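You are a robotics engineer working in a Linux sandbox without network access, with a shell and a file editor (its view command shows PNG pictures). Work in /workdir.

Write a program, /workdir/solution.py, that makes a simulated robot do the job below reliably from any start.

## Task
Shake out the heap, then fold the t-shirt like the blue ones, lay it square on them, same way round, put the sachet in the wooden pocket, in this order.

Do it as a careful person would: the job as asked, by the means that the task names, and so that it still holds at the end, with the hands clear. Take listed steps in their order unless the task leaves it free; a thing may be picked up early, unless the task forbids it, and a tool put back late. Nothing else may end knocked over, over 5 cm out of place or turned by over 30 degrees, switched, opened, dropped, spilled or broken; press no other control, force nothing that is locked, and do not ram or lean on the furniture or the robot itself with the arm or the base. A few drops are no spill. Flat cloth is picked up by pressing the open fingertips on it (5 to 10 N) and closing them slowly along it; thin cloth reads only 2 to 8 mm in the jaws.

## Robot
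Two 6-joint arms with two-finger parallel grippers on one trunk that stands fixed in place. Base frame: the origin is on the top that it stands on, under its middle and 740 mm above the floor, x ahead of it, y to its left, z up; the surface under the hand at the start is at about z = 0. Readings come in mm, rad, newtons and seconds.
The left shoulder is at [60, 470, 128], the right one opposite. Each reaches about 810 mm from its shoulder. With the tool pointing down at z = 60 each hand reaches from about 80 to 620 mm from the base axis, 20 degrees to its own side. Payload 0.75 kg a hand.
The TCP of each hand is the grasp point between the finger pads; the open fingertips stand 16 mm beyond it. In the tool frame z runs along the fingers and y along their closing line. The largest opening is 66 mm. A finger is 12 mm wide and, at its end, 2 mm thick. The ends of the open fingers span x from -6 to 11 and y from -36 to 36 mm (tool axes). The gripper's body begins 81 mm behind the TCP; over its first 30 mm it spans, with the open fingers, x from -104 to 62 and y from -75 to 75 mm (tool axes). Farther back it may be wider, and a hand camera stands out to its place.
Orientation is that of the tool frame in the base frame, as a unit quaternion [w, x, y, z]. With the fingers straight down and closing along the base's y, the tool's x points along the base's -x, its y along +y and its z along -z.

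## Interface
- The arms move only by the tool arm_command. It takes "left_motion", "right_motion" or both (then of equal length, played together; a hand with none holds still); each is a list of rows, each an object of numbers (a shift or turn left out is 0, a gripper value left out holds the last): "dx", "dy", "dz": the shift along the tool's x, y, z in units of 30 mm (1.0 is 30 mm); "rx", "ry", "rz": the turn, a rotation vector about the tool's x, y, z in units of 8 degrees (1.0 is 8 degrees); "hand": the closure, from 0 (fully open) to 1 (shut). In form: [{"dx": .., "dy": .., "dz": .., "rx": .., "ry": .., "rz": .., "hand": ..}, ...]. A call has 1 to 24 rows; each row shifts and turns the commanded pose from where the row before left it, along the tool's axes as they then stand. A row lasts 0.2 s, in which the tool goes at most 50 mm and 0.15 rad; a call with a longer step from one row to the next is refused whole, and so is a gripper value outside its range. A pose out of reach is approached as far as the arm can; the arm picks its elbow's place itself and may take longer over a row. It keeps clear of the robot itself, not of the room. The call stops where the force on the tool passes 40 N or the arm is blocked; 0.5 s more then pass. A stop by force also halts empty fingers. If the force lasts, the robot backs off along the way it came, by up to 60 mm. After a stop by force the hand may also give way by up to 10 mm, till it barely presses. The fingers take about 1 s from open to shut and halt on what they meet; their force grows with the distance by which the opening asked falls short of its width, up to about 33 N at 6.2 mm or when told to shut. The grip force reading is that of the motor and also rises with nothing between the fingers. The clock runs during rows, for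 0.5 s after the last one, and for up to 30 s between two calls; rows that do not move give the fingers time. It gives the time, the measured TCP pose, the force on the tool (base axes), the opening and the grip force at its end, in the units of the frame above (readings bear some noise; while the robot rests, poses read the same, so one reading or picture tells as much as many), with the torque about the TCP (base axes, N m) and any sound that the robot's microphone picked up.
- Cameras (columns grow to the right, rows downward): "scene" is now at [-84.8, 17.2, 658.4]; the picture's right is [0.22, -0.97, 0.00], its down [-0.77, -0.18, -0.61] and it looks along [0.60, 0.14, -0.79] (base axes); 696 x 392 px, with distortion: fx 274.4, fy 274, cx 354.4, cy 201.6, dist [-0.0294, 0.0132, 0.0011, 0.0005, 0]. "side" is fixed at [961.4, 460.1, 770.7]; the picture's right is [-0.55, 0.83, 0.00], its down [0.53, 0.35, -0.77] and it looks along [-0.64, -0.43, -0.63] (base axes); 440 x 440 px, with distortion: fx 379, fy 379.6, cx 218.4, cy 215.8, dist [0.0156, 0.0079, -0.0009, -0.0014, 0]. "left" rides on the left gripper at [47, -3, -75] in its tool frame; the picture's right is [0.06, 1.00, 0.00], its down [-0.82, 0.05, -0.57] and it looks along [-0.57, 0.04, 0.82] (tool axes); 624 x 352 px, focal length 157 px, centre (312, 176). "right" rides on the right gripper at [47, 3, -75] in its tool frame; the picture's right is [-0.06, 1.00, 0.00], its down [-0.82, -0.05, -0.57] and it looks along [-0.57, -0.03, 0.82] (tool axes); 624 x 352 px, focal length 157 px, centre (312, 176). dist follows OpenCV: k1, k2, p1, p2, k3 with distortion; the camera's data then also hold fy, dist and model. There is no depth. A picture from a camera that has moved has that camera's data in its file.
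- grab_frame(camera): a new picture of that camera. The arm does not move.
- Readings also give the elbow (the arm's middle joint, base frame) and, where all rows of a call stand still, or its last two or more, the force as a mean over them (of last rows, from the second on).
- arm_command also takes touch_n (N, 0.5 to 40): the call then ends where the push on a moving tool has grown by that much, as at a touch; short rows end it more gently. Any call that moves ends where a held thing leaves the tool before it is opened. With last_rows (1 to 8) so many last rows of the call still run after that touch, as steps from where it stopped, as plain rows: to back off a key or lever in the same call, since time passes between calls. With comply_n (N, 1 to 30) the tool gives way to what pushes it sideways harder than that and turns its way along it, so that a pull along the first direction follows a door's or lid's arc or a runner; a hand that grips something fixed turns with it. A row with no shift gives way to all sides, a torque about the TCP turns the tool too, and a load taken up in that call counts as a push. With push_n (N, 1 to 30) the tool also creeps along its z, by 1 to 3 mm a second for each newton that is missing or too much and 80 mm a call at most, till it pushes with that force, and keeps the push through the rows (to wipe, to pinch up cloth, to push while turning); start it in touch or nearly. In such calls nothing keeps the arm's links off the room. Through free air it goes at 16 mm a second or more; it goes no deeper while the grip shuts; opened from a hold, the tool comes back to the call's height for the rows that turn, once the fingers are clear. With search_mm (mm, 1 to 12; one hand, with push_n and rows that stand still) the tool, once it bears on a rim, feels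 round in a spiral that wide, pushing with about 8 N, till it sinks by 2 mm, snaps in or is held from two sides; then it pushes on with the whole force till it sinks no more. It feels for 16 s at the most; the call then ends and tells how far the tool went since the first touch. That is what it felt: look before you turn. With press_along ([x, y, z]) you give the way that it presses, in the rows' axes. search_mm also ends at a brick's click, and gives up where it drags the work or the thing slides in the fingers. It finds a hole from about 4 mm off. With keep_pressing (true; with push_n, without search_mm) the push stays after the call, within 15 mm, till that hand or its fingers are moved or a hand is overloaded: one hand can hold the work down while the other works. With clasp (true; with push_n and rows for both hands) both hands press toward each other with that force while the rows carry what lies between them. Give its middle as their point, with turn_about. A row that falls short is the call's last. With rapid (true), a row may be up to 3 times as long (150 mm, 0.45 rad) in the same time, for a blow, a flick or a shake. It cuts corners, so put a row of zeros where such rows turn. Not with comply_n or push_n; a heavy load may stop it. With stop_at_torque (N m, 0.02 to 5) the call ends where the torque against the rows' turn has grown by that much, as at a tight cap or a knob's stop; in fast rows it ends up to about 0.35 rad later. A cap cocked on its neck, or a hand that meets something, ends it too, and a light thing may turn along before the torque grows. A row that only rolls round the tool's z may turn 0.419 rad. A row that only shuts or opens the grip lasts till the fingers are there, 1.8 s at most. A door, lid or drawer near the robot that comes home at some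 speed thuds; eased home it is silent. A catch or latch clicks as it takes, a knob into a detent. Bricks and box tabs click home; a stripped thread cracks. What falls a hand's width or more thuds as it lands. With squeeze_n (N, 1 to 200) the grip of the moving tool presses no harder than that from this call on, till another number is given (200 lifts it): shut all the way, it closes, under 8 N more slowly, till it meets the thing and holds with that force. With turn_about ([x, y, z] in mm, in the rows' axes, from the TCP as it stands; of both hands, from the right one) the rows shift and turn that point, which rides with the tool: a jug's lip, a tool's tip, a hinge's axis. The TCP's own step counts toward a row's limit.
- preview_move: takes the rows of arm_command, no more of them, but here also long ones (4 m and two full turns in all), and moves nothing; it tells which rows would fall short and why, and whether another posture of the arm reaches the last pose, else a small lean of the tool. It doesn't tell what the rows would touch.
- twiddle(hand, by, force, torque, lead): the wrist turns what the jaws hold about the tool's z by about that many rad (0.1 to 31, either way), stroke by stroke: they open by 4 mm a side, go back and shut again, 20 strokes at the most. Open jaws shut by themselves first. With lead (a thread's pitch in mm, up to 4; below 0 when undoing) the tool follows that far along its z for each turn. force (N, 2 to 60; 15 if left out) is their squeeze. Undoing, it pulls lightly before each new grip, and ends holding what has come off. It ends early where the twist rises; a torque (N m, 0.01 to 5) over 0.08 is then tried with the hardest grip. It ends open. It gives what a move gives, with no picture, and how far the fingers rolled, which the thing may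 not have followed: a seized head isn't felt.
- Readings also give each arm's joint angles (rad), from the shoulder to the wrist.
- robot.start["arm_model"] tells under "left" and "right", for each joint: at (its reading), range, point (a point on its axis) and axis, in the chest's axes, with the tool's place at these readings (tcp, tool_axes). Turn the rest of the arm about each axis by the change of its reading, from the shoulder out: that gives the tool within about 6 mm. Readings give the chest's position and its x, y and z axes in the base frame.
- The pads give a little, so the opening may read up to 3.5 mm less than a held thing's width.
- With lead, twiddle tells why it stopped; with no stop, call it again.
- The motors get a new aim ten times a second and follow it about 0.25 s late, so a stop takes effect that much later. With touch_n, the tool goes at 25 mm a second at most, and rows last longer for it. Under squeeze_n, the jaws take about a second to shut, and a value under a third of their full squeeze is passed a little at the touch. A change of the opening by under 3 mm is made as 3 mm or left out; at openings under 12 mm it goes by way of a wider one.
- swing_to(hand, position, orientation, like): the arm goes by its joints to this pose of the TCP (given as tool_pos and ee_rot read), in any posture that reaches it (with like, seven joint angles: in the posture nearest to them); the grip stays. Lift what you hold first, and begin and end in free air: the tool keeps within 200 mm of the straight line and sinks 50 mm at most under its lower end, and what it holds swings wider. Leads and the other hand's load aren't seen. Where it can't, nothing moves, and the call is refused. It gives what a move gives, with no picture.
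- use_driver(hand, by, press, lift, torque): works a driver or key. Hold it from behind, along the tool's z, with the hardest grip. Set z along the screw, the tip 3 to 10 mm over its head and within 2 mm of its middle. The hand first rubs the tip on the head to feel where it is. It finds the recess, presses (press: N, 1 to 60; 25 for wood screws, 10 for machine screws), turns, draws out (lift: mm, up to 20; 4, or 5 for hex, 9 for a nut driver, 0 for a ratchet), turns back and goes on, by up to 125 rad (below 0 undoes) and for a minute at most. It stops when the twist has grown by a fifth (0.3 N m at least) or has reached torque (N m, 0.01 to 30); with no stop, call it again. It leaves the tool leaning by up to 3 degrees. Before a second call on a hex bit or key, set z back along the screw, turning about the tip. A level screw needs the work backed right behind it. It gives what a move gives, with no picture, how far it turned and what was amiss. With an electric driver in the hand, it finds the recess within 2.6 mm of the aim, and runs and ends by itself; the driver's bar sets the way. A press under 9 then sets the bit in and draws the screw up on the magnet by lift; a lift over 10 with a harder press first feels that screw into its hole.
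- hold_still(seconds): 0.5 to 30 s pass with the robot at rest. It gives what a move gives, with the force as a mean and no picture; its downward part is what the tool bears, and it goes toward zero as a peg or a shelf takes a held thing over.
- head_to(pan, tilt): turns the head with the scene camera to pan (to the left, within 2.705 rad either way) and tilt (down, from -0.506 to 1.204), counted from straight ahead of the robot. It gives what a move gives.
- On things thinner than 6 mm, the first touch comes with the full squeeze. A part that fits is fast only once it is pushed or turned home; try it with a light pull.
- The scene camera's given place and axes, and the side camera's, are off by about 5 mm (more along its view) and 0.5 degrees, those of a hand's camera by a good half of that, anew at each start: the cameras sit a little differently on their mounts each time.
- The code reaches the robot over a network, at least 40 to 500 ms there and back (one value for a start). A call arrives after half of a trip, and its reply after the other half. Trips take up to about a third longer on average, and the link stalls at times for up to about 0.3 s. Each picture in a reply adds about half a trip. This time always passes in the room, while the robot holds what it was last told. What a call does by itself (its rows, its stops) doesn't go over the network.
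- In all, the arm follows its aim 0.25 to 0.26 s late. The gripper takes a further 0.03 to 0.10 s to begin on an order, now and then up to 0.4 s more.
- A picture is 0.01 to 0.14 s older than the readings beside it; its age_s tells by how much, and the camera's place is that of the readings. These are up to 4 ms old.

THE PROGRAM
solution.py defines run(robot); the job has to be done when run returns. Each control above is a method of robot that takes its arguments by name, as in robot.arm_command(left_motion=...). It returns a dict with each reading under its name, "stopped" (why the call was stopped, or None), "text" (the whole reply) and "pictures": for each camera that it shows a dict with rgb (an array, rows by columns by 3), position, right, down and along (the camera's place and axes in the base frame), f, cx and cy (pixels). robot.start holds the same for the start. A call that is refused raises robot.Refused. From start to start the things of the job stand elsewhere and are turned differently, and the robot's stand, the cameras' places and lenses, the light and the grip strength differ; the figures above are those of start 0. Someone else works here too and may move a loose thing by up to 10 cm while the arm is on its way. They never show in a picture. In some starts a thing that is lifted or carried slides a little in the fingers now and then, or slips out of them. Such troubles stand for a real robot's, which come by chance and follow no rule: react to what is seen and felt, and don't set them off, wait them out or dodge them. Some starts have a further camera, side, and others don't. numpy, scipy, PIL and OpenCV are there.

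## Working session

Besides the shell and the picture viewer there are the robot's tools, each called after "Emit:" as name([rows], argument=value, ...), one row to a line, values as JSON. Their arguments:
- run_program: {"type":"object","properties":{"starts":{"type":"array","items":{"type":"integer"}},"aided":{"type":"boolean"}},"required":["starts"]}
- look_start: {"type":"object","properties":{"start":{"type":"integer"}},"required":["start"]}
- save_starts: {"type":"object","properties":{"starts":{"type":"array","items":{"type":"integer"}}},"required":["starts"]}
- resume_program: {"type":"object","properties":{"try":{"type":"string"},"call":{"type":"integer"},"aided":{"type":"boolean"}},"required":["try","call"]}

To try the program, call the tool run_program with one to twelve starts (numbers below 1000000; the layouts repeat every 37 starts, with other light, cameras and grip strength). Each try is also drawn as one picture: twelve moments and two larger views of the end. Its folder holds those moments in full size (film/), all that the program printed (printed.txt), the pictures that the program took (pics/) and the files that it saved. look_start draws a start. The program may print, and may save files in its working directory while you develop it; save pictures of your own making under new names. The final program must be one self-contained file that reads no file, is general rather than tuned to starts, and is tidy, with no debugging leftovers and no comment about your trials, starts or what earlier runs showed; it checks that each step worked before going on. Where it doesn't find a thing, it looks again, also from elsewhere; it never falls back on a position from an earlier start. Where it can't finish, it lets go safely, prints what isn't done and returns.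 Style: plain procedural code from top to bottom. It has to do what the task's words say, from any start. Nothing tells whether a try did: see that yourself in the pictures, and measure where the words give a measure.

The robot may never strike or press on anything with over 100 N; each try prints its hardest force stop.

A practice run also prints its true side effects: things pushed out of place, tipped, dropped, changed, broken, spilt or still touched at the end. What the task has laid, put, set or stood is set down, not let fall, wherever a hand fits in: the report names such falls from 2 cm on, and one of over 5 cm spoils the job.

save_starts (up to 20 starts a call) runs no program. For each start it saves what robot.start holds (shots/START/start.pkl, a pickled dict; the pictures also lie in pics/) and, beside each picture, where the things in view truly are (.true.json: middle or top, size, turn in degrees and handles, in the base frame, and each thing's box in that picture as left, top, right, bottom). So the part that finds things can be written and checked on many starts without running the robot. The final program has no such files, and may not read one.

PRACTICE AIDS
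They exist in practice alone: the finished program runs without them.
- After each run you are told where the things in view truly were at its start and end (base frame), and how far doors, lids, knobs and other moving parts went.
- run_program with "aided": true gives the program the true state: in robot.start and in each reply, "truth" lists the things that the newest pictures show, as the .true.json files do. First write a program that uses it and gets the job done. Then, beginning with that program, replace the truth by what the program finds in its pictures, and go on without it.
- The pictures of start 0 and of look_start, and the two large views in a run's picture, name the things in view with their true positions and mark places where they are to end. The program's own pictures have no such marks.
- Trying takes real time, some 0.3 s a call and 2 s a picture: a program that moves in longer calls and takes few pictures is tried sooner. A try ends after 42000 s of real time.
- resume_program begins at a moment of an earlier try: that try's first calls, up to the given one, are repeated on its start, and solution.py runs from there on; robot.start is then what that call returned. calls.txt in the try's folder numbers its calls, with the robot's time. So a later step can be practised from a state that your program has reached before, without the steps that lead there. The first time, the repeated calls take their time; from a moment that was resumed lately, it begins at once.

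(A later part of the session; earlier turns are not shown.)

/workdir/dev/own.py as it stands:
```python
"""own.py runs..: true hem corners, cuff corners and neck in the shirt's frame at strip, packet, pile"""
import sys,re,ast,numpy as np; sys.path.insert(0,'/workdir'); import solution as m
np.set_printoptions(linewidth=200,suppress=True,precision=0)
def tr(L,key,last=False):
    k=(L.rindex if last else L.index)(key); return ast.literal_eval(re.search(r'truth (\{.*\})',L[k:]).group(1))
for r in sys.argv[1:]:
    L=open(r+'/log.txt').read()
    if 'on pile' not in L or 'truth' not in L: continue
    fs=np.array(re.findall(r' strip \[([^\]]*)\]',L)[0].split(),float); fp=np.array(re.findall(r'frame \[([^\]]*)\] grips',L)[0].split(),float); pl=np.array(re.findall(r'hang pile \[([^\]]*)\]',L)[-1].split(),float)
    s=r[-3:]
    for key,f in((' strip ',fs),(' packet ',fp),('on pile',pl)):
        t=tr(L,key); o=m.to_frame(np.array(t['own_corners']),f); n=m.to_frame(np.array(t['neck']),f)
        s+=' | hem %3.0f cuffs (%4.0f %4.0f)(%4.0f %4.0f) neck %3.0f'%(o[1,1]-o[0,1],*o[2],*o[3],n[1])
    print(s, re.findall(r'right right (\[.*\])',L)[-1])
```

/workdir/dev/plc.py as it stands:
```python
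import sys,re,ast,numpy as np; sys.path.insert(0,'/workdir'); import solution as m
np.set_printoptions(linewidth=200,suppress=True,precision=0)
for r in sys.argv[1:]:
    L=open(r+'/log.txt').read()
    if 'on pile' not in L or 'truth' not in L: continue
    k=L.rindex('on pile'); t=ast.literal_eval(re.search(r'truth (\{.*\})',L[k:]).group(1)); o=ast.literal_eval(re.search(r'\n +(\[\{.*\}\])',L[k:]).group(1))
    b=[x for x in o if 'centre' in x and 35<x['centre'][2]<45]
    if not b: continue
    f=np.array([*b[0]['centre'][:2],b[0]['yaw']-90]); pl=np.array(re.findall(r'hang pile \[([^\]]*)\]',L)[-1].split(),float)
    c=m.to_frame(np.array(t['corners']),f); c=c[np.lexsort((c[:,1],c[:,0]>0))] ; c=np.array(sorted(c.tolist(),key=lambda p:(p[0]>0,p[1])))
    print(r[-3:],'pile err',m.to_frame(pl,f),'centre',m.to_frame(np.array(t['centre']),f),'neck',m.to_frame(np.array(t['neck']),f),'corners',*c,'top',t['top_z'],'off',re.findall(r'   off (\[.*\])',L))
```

```bash
cd /workdir/runs; for r in 036_start*; do echo "## $r"; grep -E "MISHAP|MISSED|STOPPED|on pile|   off |packet|strip|shake out|  fold |probe|^end|not found|Traceback" $r/log.txt | sed 's/np.float64//g' | cut -c1-230; done | head -230
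```

```text
## 036_start129
== 3.0 shake out [None] hem inf area 30532.0 print False
== 33.1 shake out [None, 'spread'] hem 2.2 area 100368.0 print False
== 57.1 shake out [None, 'spread', 'hem'] hem 3.3 area 132132.0 print False
   fold left [ 55. 138.] [ 55. 138.] 36
   fold right [ 55. 138.] [ 55. 138.] 36
   probe 0 F [(-3.0), (1.3)] at [203, 197] w [2.2, 2.2]
   fold left [260. 184.] [282. 203.] -59
   fold right [272. 159.] [285. 199.] -55
== 106.0 strip [334.4 -38.6   2.6] [-209.  216.] [(20, 76, 75), (60, 78, 74), (100, 76, 77), (140, 76, 78), (180, 76, 80), (220, 78, 79), (260, 77, 77), (300, 79, 76), (340, 77, 77), (380, 71, 76)]
   MISSED ['right']
== 132.6 packet [230. 227.] [-187.   62.]
   off [ -9. -19.]
   off [ 1. -1.]
== 180.0 on pile: near far left left right right [ 12.  -5.   1.  -8.  12. -18.]
Traceback (most recent call last):
## 036_start130
== 3.0 shake out [None] hem 13.4 area 31552.0 print False
== 38.3 shake out [None, 'spread'] hem 1.8 area 107292.0 print False
== 61.8 shake out [None, 'spread', 'hem'] hem 2.3 area 141704.0 print False
   fold left [ 55. 144.] [ 55. 144.] 30
   fold right [ 55. 144.] [ 55. 144.] 30
   probe 0 F [(-2.0), (0.5)] at [205, 202] w [2.2, 2.4]
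   probe 6 F [(2.7), (3.1)] at [209, 206] w [2.2, 2.4]
   probe 12 F [(2.1), (3.2)] at [216, 212] w [2.2, 2.4]
   probe 18 F [(4.0), (3.5)] at [221, 218] w [2.2, 2.4]
   probe 0 F [(-3.1), (-3.8)] at [208, 204] w [2.2, 2.4]
   fold left [264. 188.] [284. 206.] -62
   fold right [274. 174.] [286. 204.] -60
== 114.9 strip [323.5 -23.1   0.8] [-210.  227.] [(20, 83, 78), (60, 84, 82), (100, 87, 85), (140, 82, 86), (180, 80, 83), (220, 81, 81), (260, 80, 79), (300, 80, 76), (340, 77, 77), (380, 71, 77)]
== 134.4 packet [236. 232.] [-171.   71.]
   off [-4. -7.]
== 177.4 on pile: near far left left right right [ 15.   1.  -1. -12.  12.  -1.]
Traceback (most recent call last):
## 036_start131
== 3.3 shake out [None] hem 9.6 area 32220.0 print False
== 29.6 shake out [None, 'spread'] hem 1.9 area 106612.0 print False
   MISSED ['right']
== 67.9 shake out [None, 'spread', 'hem'] hem 3.8 area 147716.0 print False
   fold left [ 55. 140.] [ 55. 140.] 34
   fold right [ 55. 144.] [ 55. 144.] 30
   probe 0 F [(-1.6), (-3.2)] at [209, 206] w [2.5, 1.8]
   fold left [271. 188.] [285. 210.] -66
   fold right [270. 194.] [285. 205.] -61
== 119.0 strip [313.1 -52.2  -0.6] [-212.  226.] [(20, 85, 80), (60, 85, 83), (100, 83, 87), (140, 85, 86), (180, 86, 84), (220, 86, 84), (260, 84, 81), (300, 81, 79), (340, 78, 81), (380, 75, 78)]
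== 138.7 packet [200. 240.] [-151.   92.]
   MISHAP RuntimeError: the t-shirt is folded askew
== 141.2 shake out [None] hem inf area 43512.0 print True
   STOPPED 161.9 stopped in row 5 (left hand): the held thing left the tool; the commanded pose is now the measured one []
   MISHAP RuntimeError: stopped in row 5 (left hand): the held thing left the tool; the commanded pose is now the measured one
== 175.4 shake out [None, 'put down'] hem 17.1 area 40848.0 print False
== 210.7 shake out [None, 'put down', 'spread'] hem inf area 39500.0 print False
== 233.9 shake out [None, 'put down', 'spread', 'spread'] hem 8.9 area 72020.0 print False
== 261.7 shake out [None, 'put down', 'spread', 'spread', 'spread'] hem 2.1 area 97156.0 print False
== 286.9 shake out [None, 'put down', 'spread', 'spread', 'spread', 'hem'] hem 2.3 area 146848.0 print False
   fold left [ 55. 146.] [ 55. 146.] 28
   fold right [ 55. 145.] [ 55. 145.] 29
   probe 0 F [(6.3), (-1.9)] at [173, 208] w [1.8, 1.8]
   fold left [306. 161.] [298. 175.] -31
   fold right [254. 196.] [281. 206.] -62
Traceback (most recent call last):
## 036_start132
== 3.1 shake out [None] hem 18.7 area 30332.0 print False
== 28.7 shake out [None, 'spread'] hem 1.8 area 108040.0 print True
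== 54.1 shake out [None, 'spread', 'hem'] hem 2.9 area 144556.0 print False
   fold left [ 55. 138.] [ 55. 138.] 36
   fold right [ 55. 138.] [ 55. 138.] 36
   probe 0 F [(-3.9), (2.8)] at [210, 196] w [1.6, 2.6]
   fold left [259. 204.] [282. 211.] -67
   fold right [300. 184.] [292. 198.] -54
== 114.2 strip [316.1 -75.5  -3.6] [-207.  231.] [(20, 91, 84), (60, 91, 89), (100, 93, 93), (140, 91, 93), (180, 90, 91), (220, 87, 86), (260, 83, 84), (300, 82, 80), (340, 79, 79), (380, 75, 74)]
   MISSED ['right']
== 144.6 packet [229. 233.] [-167.   80.]
   off [ -5. -12.]
   off [ 3. -2.]
== 195.4 on pile: near far left left right right [ 7.  1.  1. -3.  8. -1.]
Traceback (most recent call last):
## 036_start133
== 3.0 shake out [None] hem 12.2 area 29724.0 print False
   MISSED ['right']
== 41.5 shake out [None, 'spread'] hem 1.6 area 88600.0 print False
== 67.3 shake out [None, 'spread', 'hem'] hem 2.0 area 137780.0 print False
   fold left [ 55. 141.] [ 55. 141.] 33
   fold right [ 55. 141.] [ 55. 141.] 33
   probe 0 F [(-4.3), (4.9)] at [210, 202] w [2.9, 3.2]
   probe 6 F [(3.4), (4.9)] at [216, 209] w [2.9, 3.2]
   probe 12 F [(4.2), (3.9)] at [223, 215] w [2.9, 3.2]
   probe 18 F [(5.0), (3.4)] at [227, 220] w [2.9, 3.2]
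   probe 0 F [(-4.8), (-3.2)] at [213, 208] w [2.9, 3.1]
   fold left [242. 179.] [278. 211.] -67
   fold right [279. 177.] [287. 208.] -64
== 119.3 strip [ 3.203e+02 -5.340e+01  1.000e-01] [-200.  224.] [(20, 80, 76), (60, 82, 79), (100, 78, 80), (140, 74, 76), (180, 75, 75), (220, 71, 73), (260, 67, 71), (300, 73, 68), (340, 86, 66), (380, 59, 65)]
== 143.8 packet [220. 230.] [-154.   76.]
   off [-6. -7.]
== 181.3 on pile: near far left left right right [ 14.  -2. -11. -11.  13. -19.]
Traceback (most recent call last):
## 036_start134
== 3.5 shake out [None] hem 18.4 area 31136.0 print False
== 30.9 shake out [None, 'spread'] hem 1.7 area 110292.0 print True
== 57.9 shake out [None, 'spread', 'hem'] hem 2.7 area 149352.0 print False
   fold left [ 55. 146.] [ 55. 146.] 28
   fold right [ 55. 146.] [ 55. 146.] 28
   probe 0 F [(-3.1), (-1.8)] at [212, 203] w [2.2, 1.9]
   fold left [254. 204.] [281. 212.] -68
   fold right [276. 188.] [287. 204.] -60
== 115.2 strip [316.7 -54.   -1.5] [-211.  230.] [(20, 85, 81), (60, 86, 86), (100, 89, 87), (140, 88, 88), (180, 85, 87), (220, 82, 86), (260, 81, 83), (300, 81, 78), (340, 78, 75), (380, 74, 74)]
== 138.4 packet [232. 232.] [-159.   86.]
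   off [-9. -4.]
== 182.4 on pile: near far left left right right [ 19.   5.  -1.  -1.   8. -10.]
Traceback (most recent call last):
## 036_start135
== 3.1 shake out [None] hem 12.5 area 30944.0 print False
== 28.2 shake out [None, 'spread'] hem 1.6 area 107716.0 print False
== 57.6 shake out [None, 'spread', 'hem'] hem 2.4 area 146712.0 print False
   fold left [ 55. 141.] [ 55. 141.] 33
   fold right [ 55. 141.] [ 55. 141.] 33
   probe 0 F [(-3.1), (-2.7)] at [209, 199] w [2.5, 1.8]
   probe 6 F [(3.3), (1.4)] at [213, 203] w [2.5, 1.8]
   probe 12 F [(4.3), (1.2)] at [220, 211] w [2.5, 1.8]
   probe 18 F [(5.0), (3.0)] at [225, 218] w [2.5, 1.8]
   probe 0 F [(-4.0), (-1.7)] at [210, 203] w [2.5, 1.8]
   fold left [267. 195.] [284. 209.] -65
   fold right [259. 180.] [282. 201.] -57
== 111.7 strip [315.9 -53.5  -0.8] [-206.  235.] [(20, 83, 93), (60, 85, 87), (100, 86, 84), (140, 81, 80), (180, 78, 77), (220, 76, 74), (260, 74, 74), (300, 71, 71), (340, 69, 71), (380, 66, 72)]
== 132.4 packet [236. 232.] [-155.   84.]
   off [-6. -6.]
== 171.6 on pile: near far left left right right [ 20.  -1.  -2.  -9.  15. -11.]
Traceback (most recent call last):
## 036_start136
== 3.6 shake out [None] hem 8.9 area 32204.0 print False
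== 39.6 shake out [None, 'spread'] hem 2.0 area 108416.0 print False
== 64.1 shake out [None, 'spread', 'hem'] hem 2.1 area 148888.0 print False
   fold left [ 55. 144.] [ 55. 144.] 30
   fold right [ 55. 142.] [ 55. 142.] 32
   probe 0 F [(-3.1), (-3.9)] at [201, 211] w [1.9, 2.7]
   fold left [256. 181.] [281. 204.] -60
   fold right [272. 210.] [285. 212.] -68
== 112.3 strip [321.6   1.    3. ] [-207.  226.] [(20, 81, 79), (60, 81, 83), (100, 83, 83), (140, 79, 81), (180, 79, 76), (220, 77, 77), (260, 77, 75), (300, 85, 74), (340, 80, 80), (380, 63, 82)]
== 137.5 packet [236. 239.] [-178.   72.]
   off [-5. -5.]
== 197.4 on pile: near far left left right right [20.  6. -2. -4.  9. -5.]
Traceback (most recent call last):
## 036_start137
== 3.3 shake out [None] hem 11.7 area 29000.0 print False
== 32.4 shake out [None, 'spread'] hem 1.5 area 99340.0 print False
== 62.5 shake out [None, 'spread', 'hem'] hem 1.8 area 150800.0 print False
   fold left [ 55. 146.] [ 55. 146.] 28
   fold right [ 55. 145.] [ 55. 145.] 29
   probe 0 F [(-5.1), (-1.1)] at [206, 207] w [1.9, 2.2]
   probe 6 F [(2.9), (-0.3)] at [209, 212] w [1.9, 2.2]
   probe 12 F [(4.5), (2.4)] at [217, 217] w [1.9, 2.2]
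   probe 18 F [(4.7), (3.0)] at [222, 224] w [1.9, 2.2]
   probe 0 F [(-4.2), (-2.5)] at [207, 210] w [1.9, 2.2]
   fold left [271. 198.] [285. 208.] -64
   fold right [278. 196.] [287. 210.] -66
== 121.3 strip [320.7 -80.    2.3] [-203.  229.] [(20, 87, 83), (60, 88, 86), (100, 90, 88), (140, 84, 86), (180, 83, 83), (220, 80, 83), (260, 76, 80), (300, 78, 76), (340, 89, 73), (380, 67, 73)]
== 142.3 packet [228. 231.] [-161.   77.]
   off [2. 1.]
== 182.1 on pile: near far left left right right [10. -5.  6. -1. 10. -6.]
Traceback (most recent call last):
## 036_start138
== 3.2 shake out [None] hem 8.9 area 33108.0 print False
== 29.7 shake out [None, 'spread'] hem 1.7 area 108920.0 print False
   MISSED ['right']
== 61.0 shake out [None, 'spread', 'hem'] hem 2.9 area 147300.0 print False
   MISSED ['right']
   MISSED ['right']
   STOPPED 84.4 stopped in row 3 (right hand): the force on the tool passed its limit at 66 N (the readings are from after the stop); the commanded pose is now the measured one []
   fold left [ 55. 144.] [ 55. 144.] 30
   fold right [ 55. 135.] [ 55. 135.] 39
   probe 0 F [(-2.7), (-2.1)] at [202, 206] w [2.0, 1.7]
   fold left [272. 190.] [285. 205.] -61
   fold right [264. 192.] [284. 203.] -59
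== 127.4 strip [319.4 -34.6   4.7] [-207.  237.] [(20, 89, 96), (60, 91, 93), (100, 90, 91), (140, 89, 83), (180, 86, 82), (220, 86, 80), (260, 83, 79), (300, 82, 79), (340, 74, 83), (380, 67, 88)]
   MISSED ['right']
== 159.9 packet [246. 234.] [-175.   76.]
   off [-0. -0.]
== 203.1 on pile: near far left left right right [13.  6. 10. -1.  8.  9.]
Traceback (most recent call last):
## 036_start140
== 3.2 shake out [None] hem 13.3 area 31492.0 print False
== 36.7 shake out [None, 'spread'] hem 1.8 area 105940.0 print False
== 69.1 shake out [None, 'spread', 'hem'] hem 3.4 area 142824.0 print False
   fold left [ 55. 139.] [ 55. 139.] 35
   fold right [ 55. 138.] [ 55. 138.] 36
   probe 0 F [(-3.5), (2.7)] at [205, 202] w [2.6, 2.3]
   probe 6 F [(2.5), (3.5)] at [208, 209] w [2.6, 2.3]
   probe 12 F [(2.4), (4.3)] at [216, 214] w [2.6, 2.3]
   probe 18 F [(4.4), (2.3)] at [220, 220] w [2.6, 2.3]
   probe 0 F [(-3.5), (-3.1)] at [205, 205] w [2.3, 2.3]
   fold left [262. 196.] [283. 206.] -62
   fold right [276. 174.] [286. 204.] -60
== 129.6 strip [319.6 -36.   -2.8] [-210.  225.] [(20, 79, 83), (60, 79, 80), (100, 78, 77), (140, 77, 76), (180, 75, 76), (220, 75, 75), (260, 74, 74), (300, 81, 74), (340, 73, 74), (380, 70, 74)]
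== 156.8 packet [230. 235.] [-176.   77.]
   off [ -4. -11.]
   off [ 1. -6.]
== 213.9 on pile: near far left left right right [ 18.   6. -13.  -6.  16. -32.]
Traceback (most recent call last):
## 036_start178
== 3.5 shake out [None] hem 13.4 area 32136.0 print False
== 31.3 shake out [None, 'spread'] hem 1.6 area 105208.0 print False
== 59.0 shake out [None, 'spread', 'hem'] hem 3.3 area 138644.0 print False
   fold left [ 55. 140.] [ 55. 140.] 34
   fold right [ 55. 139.] [ 55. 139.] 35
   probe 0 F [(4.0), (-2.7)] at [166, 202] w [2.0, 2.4]
   fold left [325. 153.] [317. 167.] -23
   fold right [266. 175.] [284. 204.] -60
== 111.5 strip [298.3  69.7   2.6] [-209.  224.] [(20, 70, 79), (60, 76, 79), (100, 81, 81), (140, 84, 83), (180, 84, 80), (220, 78, 78), (260, 76, 76), (300, 76, 76), (340, 71, 76), (380, 65, 74)]
== 137.7 packet [226. 231.] [-152.   82.]
   off [-13.  -9.]
== 212.2 on pile: near far left left right right [  9.  -2.   9. -12.  20.  -6.]
Traceback (most recent call last):
```

```bash
cd /workdir/runs; python3 ../dev/fin3.py 036_start*; python3 ../dev/own.py 036_start*; python3 ../dev/plc.py 036_start*; python3 ../dev/reg2.py 036_start*
```

```text
129 | hem  34 cuffs ( 104  -54)(  99   22) neck  -7 | hem  33 cuffs (  -1  -69)(  26  -32) neck   0 | hem  81 cuffs ( -24  -58)( -22   -3) neck -10 [ 12.  -5.   1.  -8.  12. -18.]
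130 | hem  45 cuffs (  87  -51)(  94   58) neck -12 | hem  49 cuffs (   7  -64)(  23   -3) neck -12 | hem  72 cuffs ( -23  -63)( -19    1) neck  -4 [ 15.   1.  -1. -12.  12.  -1.]
132 | hem  57 cuffs ( 104  -45)( 112   49) neck   3 | hem  56 cuffs (  26  -59)(  33    9) neck  11 | hem  77 cuffs (  -2  -51)( -30   10) neck   6 [ 7.  1.  1. -3.  8. -1.]
133 | hem  44 cuffs ( 122  -37)( 147   81) neck -14 | hem  49 cuffs (  13  -37)(  12   73) neck -12 | hem  80 cuffs (  -0  -45)( -38   62) neck  -7 [ 14.  -2. -11. -11.  13. -19.]
134 | hem  31 cuffs (  95  -44)(  84   51) neck  16 | hem  32 cuffs (  -7  -63)(  32   -7) neck  17 | hem  48 cuffs ( -15  -70)(   1   -5) neck  -4 [ 19.   5.  -1.  -1.   8. -10.]
135 | hem  48 cuffs (  86  -48)(  70   31) neck  -1 | hem  51 cuffs (  -5  -68)(  30  -16) neck  -1 | hem  72 cuffs ( -24  -73)(  -0  -18) neck -26 [ 20.  -1.  -2.  -9.  15. -11.]
136 | hem  22 cuffs (  90  -53)( 107   80) neck -15 | hem  25 cuffs (  13  -33)(  33   32) neck -11 | hem  56 cuffs ( -36  -33)( -20   25) neck -15 [20.  6. -2. -4.  9. -5.]
137 | hem  36 cuffs (  95  -40)( 111   86) neck   4 | hem  46 cuffs (   9  -51)(  10   48) neck  -2 | hem  72 cuffs ( -35  -47)( -58   35) neck  -7 [10. -5.  6. -1. 10. -6.]
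138 | hem  62 cuffs (  90  -52)(  89   23) neck -12 | hem  66 cuffs (  -5  -57)(  38    2) neck   4 | hem 101 cuffs ( -59  -23)( -14    2) neck  -6 [13.  6. 10. -1.  8.  9.]
140 | hem  84 cuffs (  96  -45)(  81   57) neck -12 | hem  92 cuffs ( -20  -51)(  13   23) neck  10 | hem  71 cuffs ( -42  -68)( -29   23) neck -27 [ 18.   6. -13.  -6.  16. -32.]
178 | hem  48 cuffs ( 123  -34)(  96   48) neck -15 | hem  61 cuffs ( -30  -33)(  34   22) neck  -3 | hem 113 cuffs ( -24  -25)( -55   -7) neck -19 [  9.  -2.   9. -12.  20.  -6.]
129 pile err [-3.  4.] centre [7. 0.] neck [-112.   -5.] corners [-102.  -90.] [-104.   84.] [106. -75.] [109.  85.] top 84.0 off ['[ -9. -19.]', '[ 1. -1.]']
130 pile err [-0.  7.] centre [ 3. -4.] neck [-118.    6.] corners [-121.  -77.] [-102.   92.] [ 92. -91.] [107.  78.] top 87.0 off ['[-4. -7.]']
132 pile err [-8. -2.] centre [10. -1.] neck [-109.    5.] corners [ -91. -100.] [-104.   79.] [104. -89.] [107.  93.] top 84.0 off ['[ -5. -12.]', '[ 3. -2.]']
133 pile err [-14.   1.] centre [1. 2.] neck [-112.   -4.] corners [-96. -84.] [-116.   64.] [ 98. -61.] [101.  78.] top 87.0 off ['[-6. -7.]']
134 pile err [4. 0.] centre [ 8. -7.] neck [-119.   -2.] corners [-108.  -94.] [-120.   64.] [104. -90.] [103.  82.] top 86.0 off ['[-9. -4.]']
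135 pile err [9. 5.] centre [  4. -13.] neck [-119.  -20.] corners [-109. -101.] [-121.   55.] [105. -76.] [92. 79.] top 89.0 off ['[-6. -6.]']
136 pile err [-1. -2.] centre [ 6. -0.] neck [-114.  -14.] corners [ -88. -106.] [-113.   80.] [102. -86.] [103.  82.] top 86.0 off ['[-5. -5.]']
137 pile err [ 4. -1.] centre [-1.  1.] neck [-110.   -6.] corners [ -92. -103.] [-111.   68.] [ 96. -76.] [84. 92.] top 87.0 off ['[2. 1.]']
138 pile err [3. 4.] centre [ 4. -2.] neck [-114.   -0.] corners [-112.  -89.] [-110.   74.] [  96. -101.] [99. 87.] top 87.0 off ['[-0. -0.]']
140 pile err [4. 6.] centre [ 3. -2.] neck [-115.  -20.] corners [ -92. -107.] [-117.   63.] [107. -60.] [89. 90.] top 87.0 off ['[ -4. -11.]', '[ 1. -6.]']
178 pile err [-7. 13.] centre [-2. -5.] neck [-114.   -6.] corners [-118.  -86.] [-72. 109.] [ 83. -84.] [105.  75.] top 88.0 off ['[-13.  -9.]']
036_start129 neck flat 7 waist 2 | true -9 -8 -10 | L 73 R 79 centre -3 width 152 ends [-59.0, -55.0] waist [77, 91]
036_start130 neck flat 1 waist 6 | true 4 3 -4 | L 83 R 70 centre 7 width 152 ends [-62.0, -60.0] waist [86, 88]
036_start132 neck flat 1 waist 0 | true 15 17 4 | L 78 R 78 centre 0 width 156 ends [-67.0, -54.0] waist [86, 95]
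036_start133 neck flat 1 waist 8 | true 9 4 -10 | L 65 R 62 centre 2 width 127 ends [-67.0, -64.0] waist [90, 81]
036_start134 neck flat 5 waist 4 | true 17 20 16 | L 75 R 77 centre -1 width 153 ends [-68.0, -60.0] waist [78, 94]
036_start135 neck flat 2 waist 1 | true 2 1 -5 | L 65 R 74 centre -5 width 138 ends [-65.0, -57.0] waist [90, 89]
036_start136 neck flat -4 waist 3 | true 11 1 4 | L 91 R 65 centre 13 width 156 ends [-60.0, -68.0] waist [82, 84]
036_start137 neck flat 1 waist 5 | true 17 16 12 | L 79 R 65 centre 7 width 145 ends [-64.0, -66.0] waist [90, 86]
036_start138 neck flat 9 waist 2 | true 4 -5 11 | L 88 R 66 centre 11 width 154 ends [-61.0, -59.0] waist [82, 102]
036_start140 neck flat 11 waist 6 | true -2 2 -7 | L 77 R 71 centre 3 width 148 ends [-62.0, -60.0] waist [77, 89]
036_start178 neck flat 6 waist 7 | true -7 -8 -3 | L 80 R 64 centre 8 width 144 ends [-23.0, -60.0] waist [88, 85]
```

View /workdir/view/m.png

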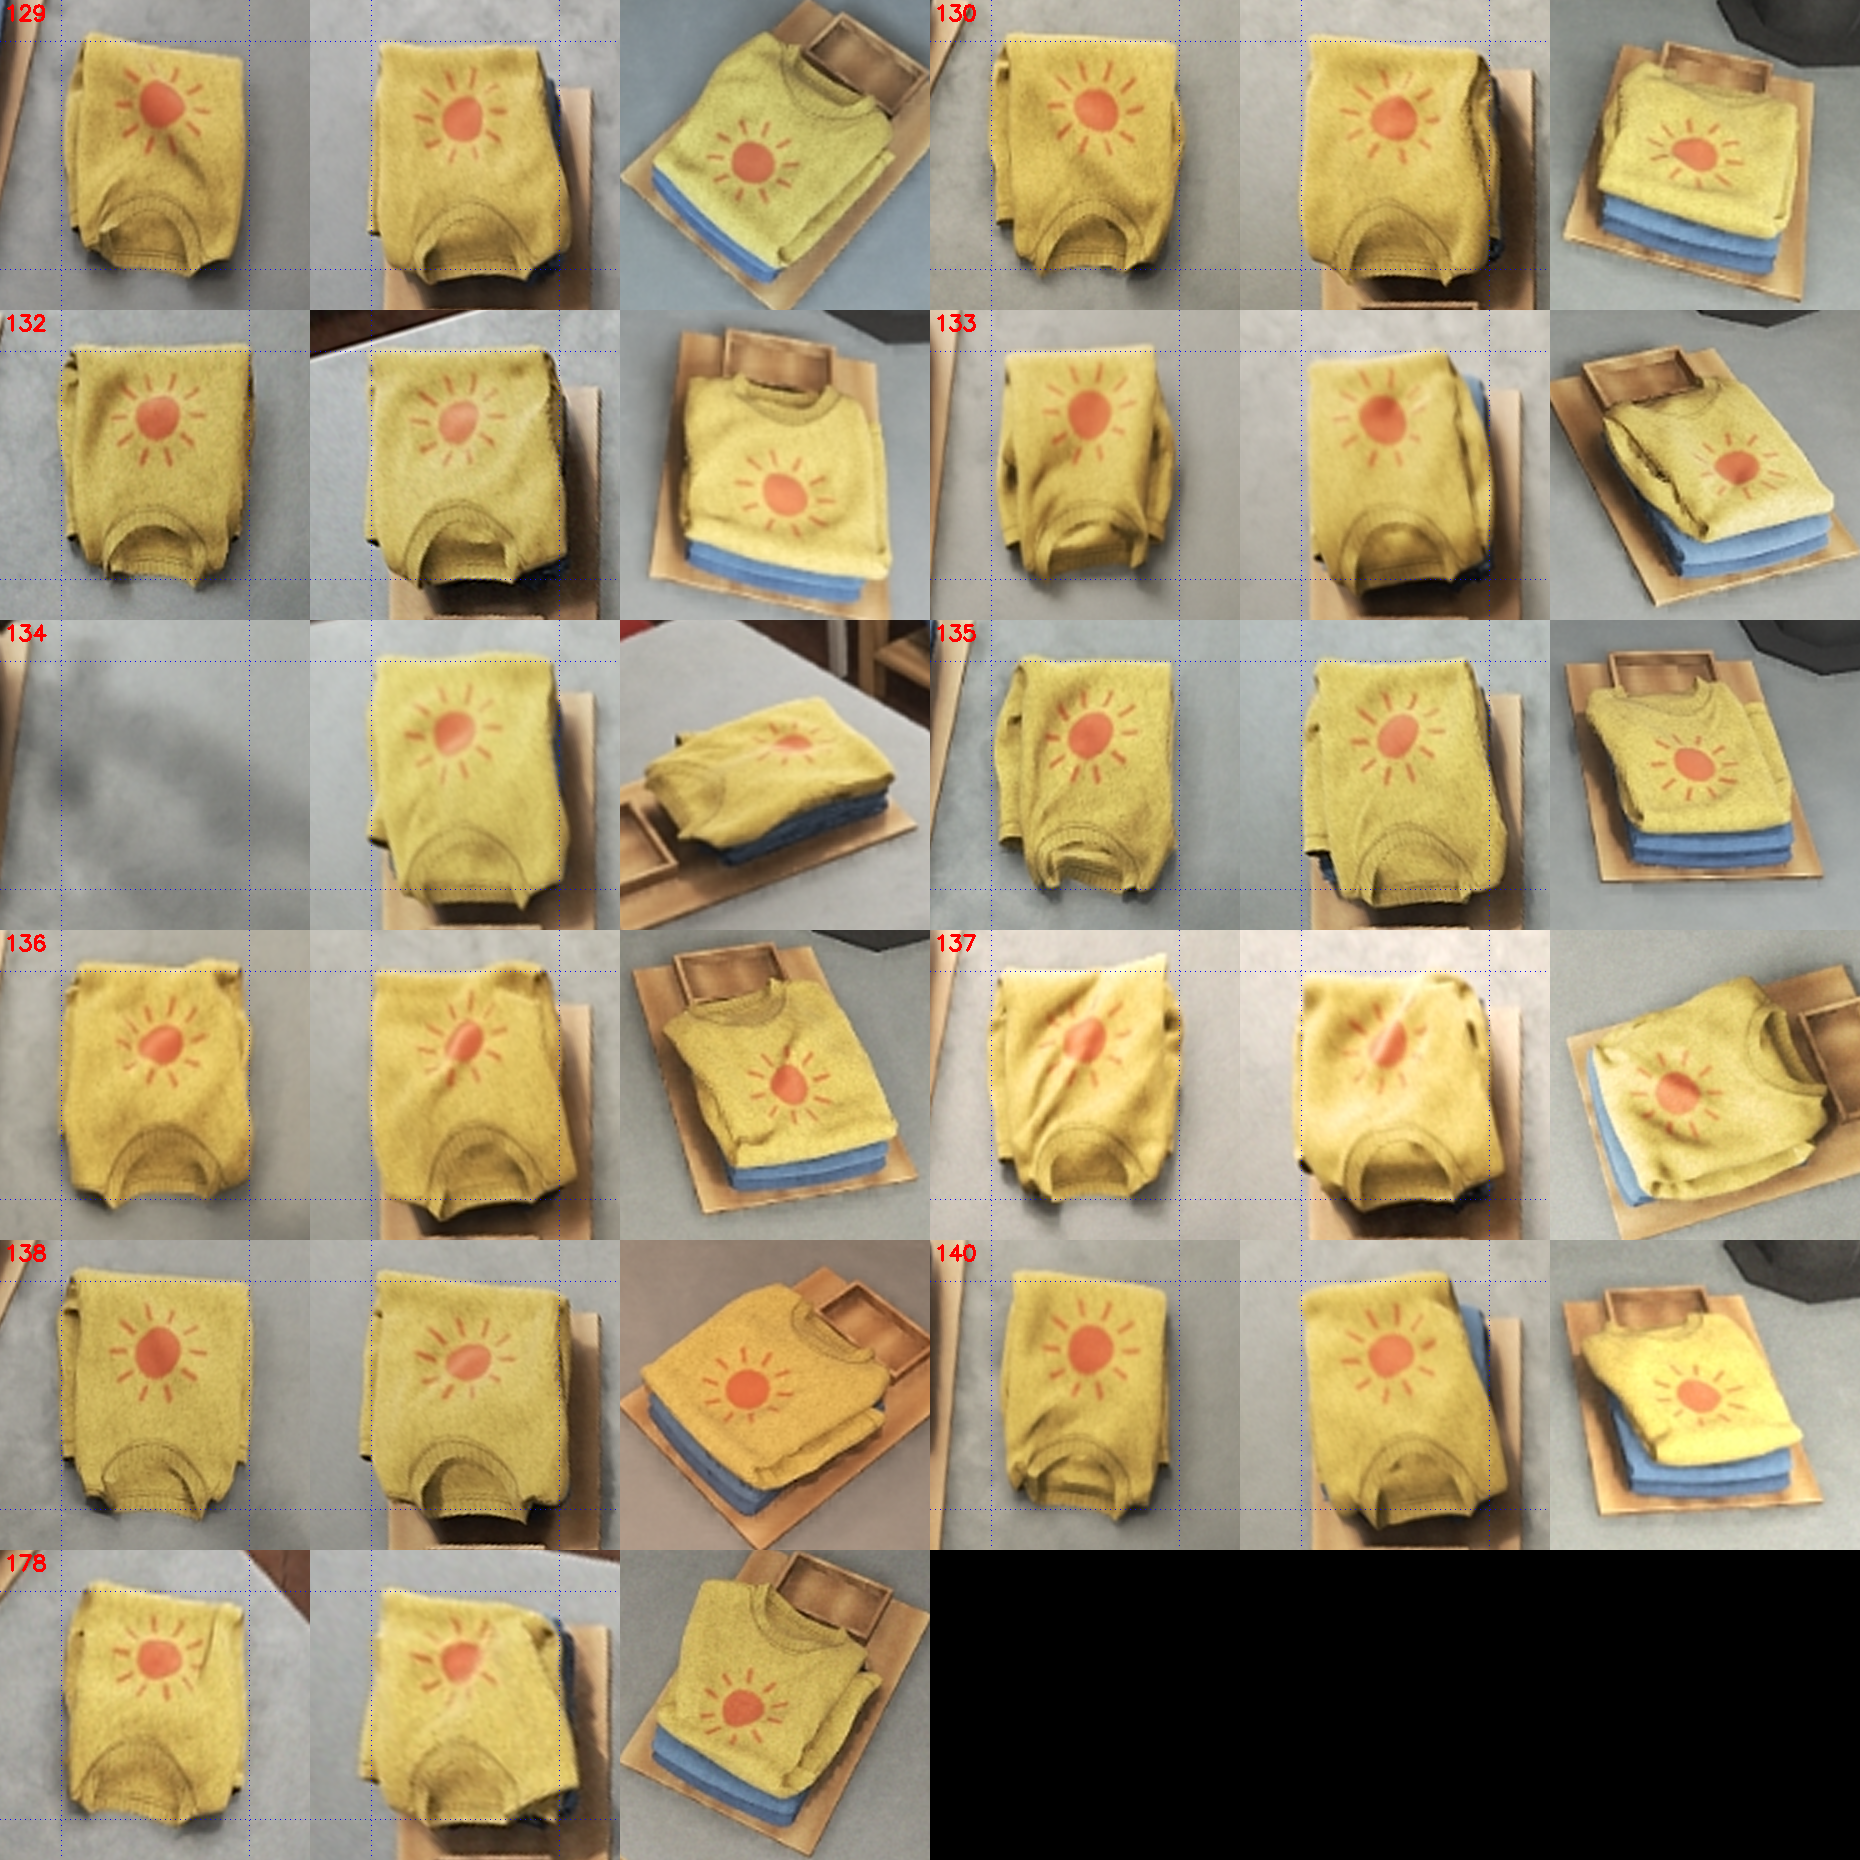

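```bash
cd /workdir/runs; sed -n '/sides waist/,/fold left/p' 036_start138/log.txt | grep -v truth | cut -c1-190 | head -70; echo; sed -n '/== 119.0 strip/,/MISHAP/p' 036_start131/log.txt | cut -c1-330; K=waist,strip,mid,packet S=1.2 W=2200 python3 ../dev/st2.py 036_start135 036_start137 036_start140 036_start133 036_start129 036_start136; cp ../view/m.png ../view/a.png
```

```text
== 61.0 sides waist {'left': array([ 55., 158.]), 'right': array([ 55., 158.])}
   match left [-10.  -6.] miss 0.008
   edge left 2.0 rely 1.0
   match right [-8.  0.] miss 0.036
   edge right 2.0 rely 1.0
   lag {'left': array([ 4.4, -1.7,  6. ]), 'right': array([3.6, 1.5, 7.5])} F {'left': np.float64(3.0), 'right': np.float64(1.9)}
[down] t=66.3
    l tip=[171.8 111.1   0.4] err=[ 6.1 -2.5  6.1] F=[0.8, 0.3, 10.6] w=23.8 g=0.3
    r tip=[ 171.5 -197.9    1.5] err=[3.5 1.5 7.7] F=[1.1, -0.3, 3.1] w=24.1 g=0.1
[down] t=67.2
    r tip=[ 171.7 -197.2    0.8] err=[ 3.7  2.2 10.2] F=[-1.7, -3.3, 18.2] w=24.8 g=1.5
[pinch] t=69.2
    l tip=[170.9 101.5   0.8] err=[ 5.2 -0.6  7.4] F=[-1.0, 7.3, 10.6] w=2.0 g=23.9
    r tip=[ 171.9 -186.3    1.7] err=[ 3.9  2.7 12. ] F=[-1.4, -9.1, 21.0] w=0.0 g=18.7
   MISSED ['right']
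   match right [-12.   0.] miss 0.037
   edge right 1.0 rely 1.0
   lag {'right': array([3.8, 3.1, 8.1])} F {'right': np.float64(2.5)}
[down] t=74.8
    r tip=[ 168.1 -191.4    1.7] err=[4.3 4.5 9.2] F=[0.3, -1.0, 12.9] w=24.4 g=0.0
[pinch] t=76.9
    r tip=[ 167.2 -185.3    1.6] err=[3.4 0.2 8.9] F=[-0.1, -6.4, 11.0] w=0.0 g=17.0
   MISSED ['right']
   match right [-10.  -2.] miss 0.035
   edge right 1.0 rely 1.0
   lag {'right': array([1.3, 0.1, 9. ])} F {'right': np.float64(2.3)}
[down] t=82.3
    r tip=[ 171.1 -192.8    3. ] err=[2.8 2.2 8.7] F=[0.2, 0.7, 2.2] w=33.0 g=0.1
[down] t=83.2
    r tip=[ 171.2 -192.3    2.7] err=[ 3.   2.7 11.7] F=[-2.1, -5.4, 22.5] w=34.0 g=2.1
   STOPPED 84.4 stopped in row 3 (right hand): the force on the tool passed its limit at 66 N (the readings are from after the stop); the commanded pose is now the measured one []
[pinch] t=85.6
    r tip=[ 170.7 -195.1    2.1] err=[ 0.3 -0.2  0.1] F=[0.5, 2.6, 1.7] w=2.3 g=24.2
   fold left [ 55. 144.] [ 55. 144.] 30
== 100.9 sides waist {'left': array([55., 82.]), 'right': array([ 55., 102.])}
== 100.9 sides cuff {'left': array([272., 212.]), 'right': array([264., 218.])}
   match left [-6. -6.] miss 0.014
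   edge left -4.0 rely 1.0
   match right [-14.   2.] miss 0.035
   edge right -8.0 rely 1.0
   lag {'left': array([ 6.7, -2.9, 16.2]), 'right': array([ 0.2, -1.2, -0.5])} F {'left': np.float64(2.4), 'right': np.float64(2.5)}
[down] t=106.3
    l tip=[390.9 157.8   5. ] err=[ 6.4 -3.7 14.1] F=[1.3, -0.6, 1.8] w=27.1 g=0.1
    r tip=[ 375.8 -244.1    1.4] err=[ 1.9 -0.9  1. ] F=[0.0, -0.6, 7.2] w=27.1 g=0.1
[down] t=107.1
    l tip=[390.5 157.7   0.9] err=[ 6.  -3.9 17.5] F=[-1.1, 2.1, 16.1] w=27.4 g=1.3
[pinch] t=109.2
    l tip=[391.6 144.7   1.3] err=[ 7.2 -3.5 18.9] F=[-3.2, 5.8, 9.9] w=2.0 g=24.1
    r tip=[ 375.6 -235.6    1.3] err=[ 1.8 -4.6  2.8] F=[-3.7, -4.1, 10.2] w=1.7 g=23.7
   probe 0 F [np.float64(-2.7), np.float64(-2.1)] at [202, 206] w [2.0, 1.7]
   fold left [272. 190.] [285. 205.] -61

== 119.0 strip [313.1 -52.2  -0.6] [-212.  226.] [(20, 85, 80), (60, 85, 83), (100, 83, 87), (140, 85, 86), (180, 86, 84), (220, 86, 84), (260, 84, 81), (300, 81, 79), (340, 78, 81), (380, 75, 78)]
      truth {'centre': [329.0, -49.0, 10.0], 'corners': [[108.0, 34.0, 12.0], [113.0, -125.0, 2.0], [541.0, -101.0, 2.0], [545.0, 7.0, 8.0]], 'top_z': 44.0, 'own_corners': [[125.0, -61.0, 6.0], [122.0, -12.0, 15.0], [405.0, -96.0, 15.0], [402.0, -5.0, 25.0]], 'lies_open': 0.46, 'neck': [533.0, -46.0, 2.0]}
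   corner left 226 72
   corner right 215 78
   match left [-2.  6.] miss 0.013
   edge left -5.0 rely 1.0
   edge left -3.0 rely 1.0
   match right [-8.  2.] miss 0.029
   edge right -4.0 rely 1.0
   edge right None rely 1.0
   lag {'left': array([3.7, 0.1, 6.9]), 'right': array([ 2.5, -0.5,  8. ])} F {'left': np.float64(2.9), 'right': np.float64(1.5)}
[down] t=124.7
    l tip=[520.4  11.9   5.7] err=[ 6.4 -1.1 12.5] F=[0.6, 1.1, 13.4] w=38.5 g=0.0
    r tip=[ 504.1 -120.2    4.1] err=[ 4.  -0.1 10. ] F=[-3.1, -4.2, 13.5] w=38.2 g=0.1
[pinch] t=126.8
    l tip=[ 5.109e+02 -1.000e-01  6.600e+00] err=[14.9  1.7 15.8] F=[6.7, -2.6, 10.9] w=3.2 g=33.0
    r tip=[ 494.9 -107.4    2.5] err=[11.1 -1.2 10.8] F=[6.7, 0.2, 10.1] w=2.2 g=32.7
   hem [-208.    2.] drag [100.   0.] {'left': array([192.40833387,  47.82983928]), 'right': array([184.47546018, -55.14712941])} 57.48848434693991
   hem now [-94.  32.]
[landed] t=134.7
    l tip=[207.5  43.7  21.8] err=[ 4.7 -2.6  7.8] F=[-0.1, 0.2, 1.6] w=3.2 g=33.4
    r tip=[193.3 -75.8  21.4] err=[3.8 0.3 7.4] F=[0.8, 1.2, 1.4] w=2.2 g=33.2
== 138.7 packet [200. 240.] [-151.   92.]
      truth {'centre': [296.0, -20.0, 16.0], 'corners': [[177.0, -77.0, 17.0], [370.0, -119.0, 8.0], [398.0, 55.0, 22.0], [184.0, 60.0, 9.0]], 'top_z': 53.0, 'own_corners': [[222.0, -30.0, 6.0], [221.0, 23.0, 8.0], [291.0, -67.0, 26.0], [318.0, -21.0, 4.0]], 'lies_open': 0.28, 'neck': [171.0, 8.0, 2.0]}
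   MISHAP RuntimeError: the t-shirt is folded askew
```

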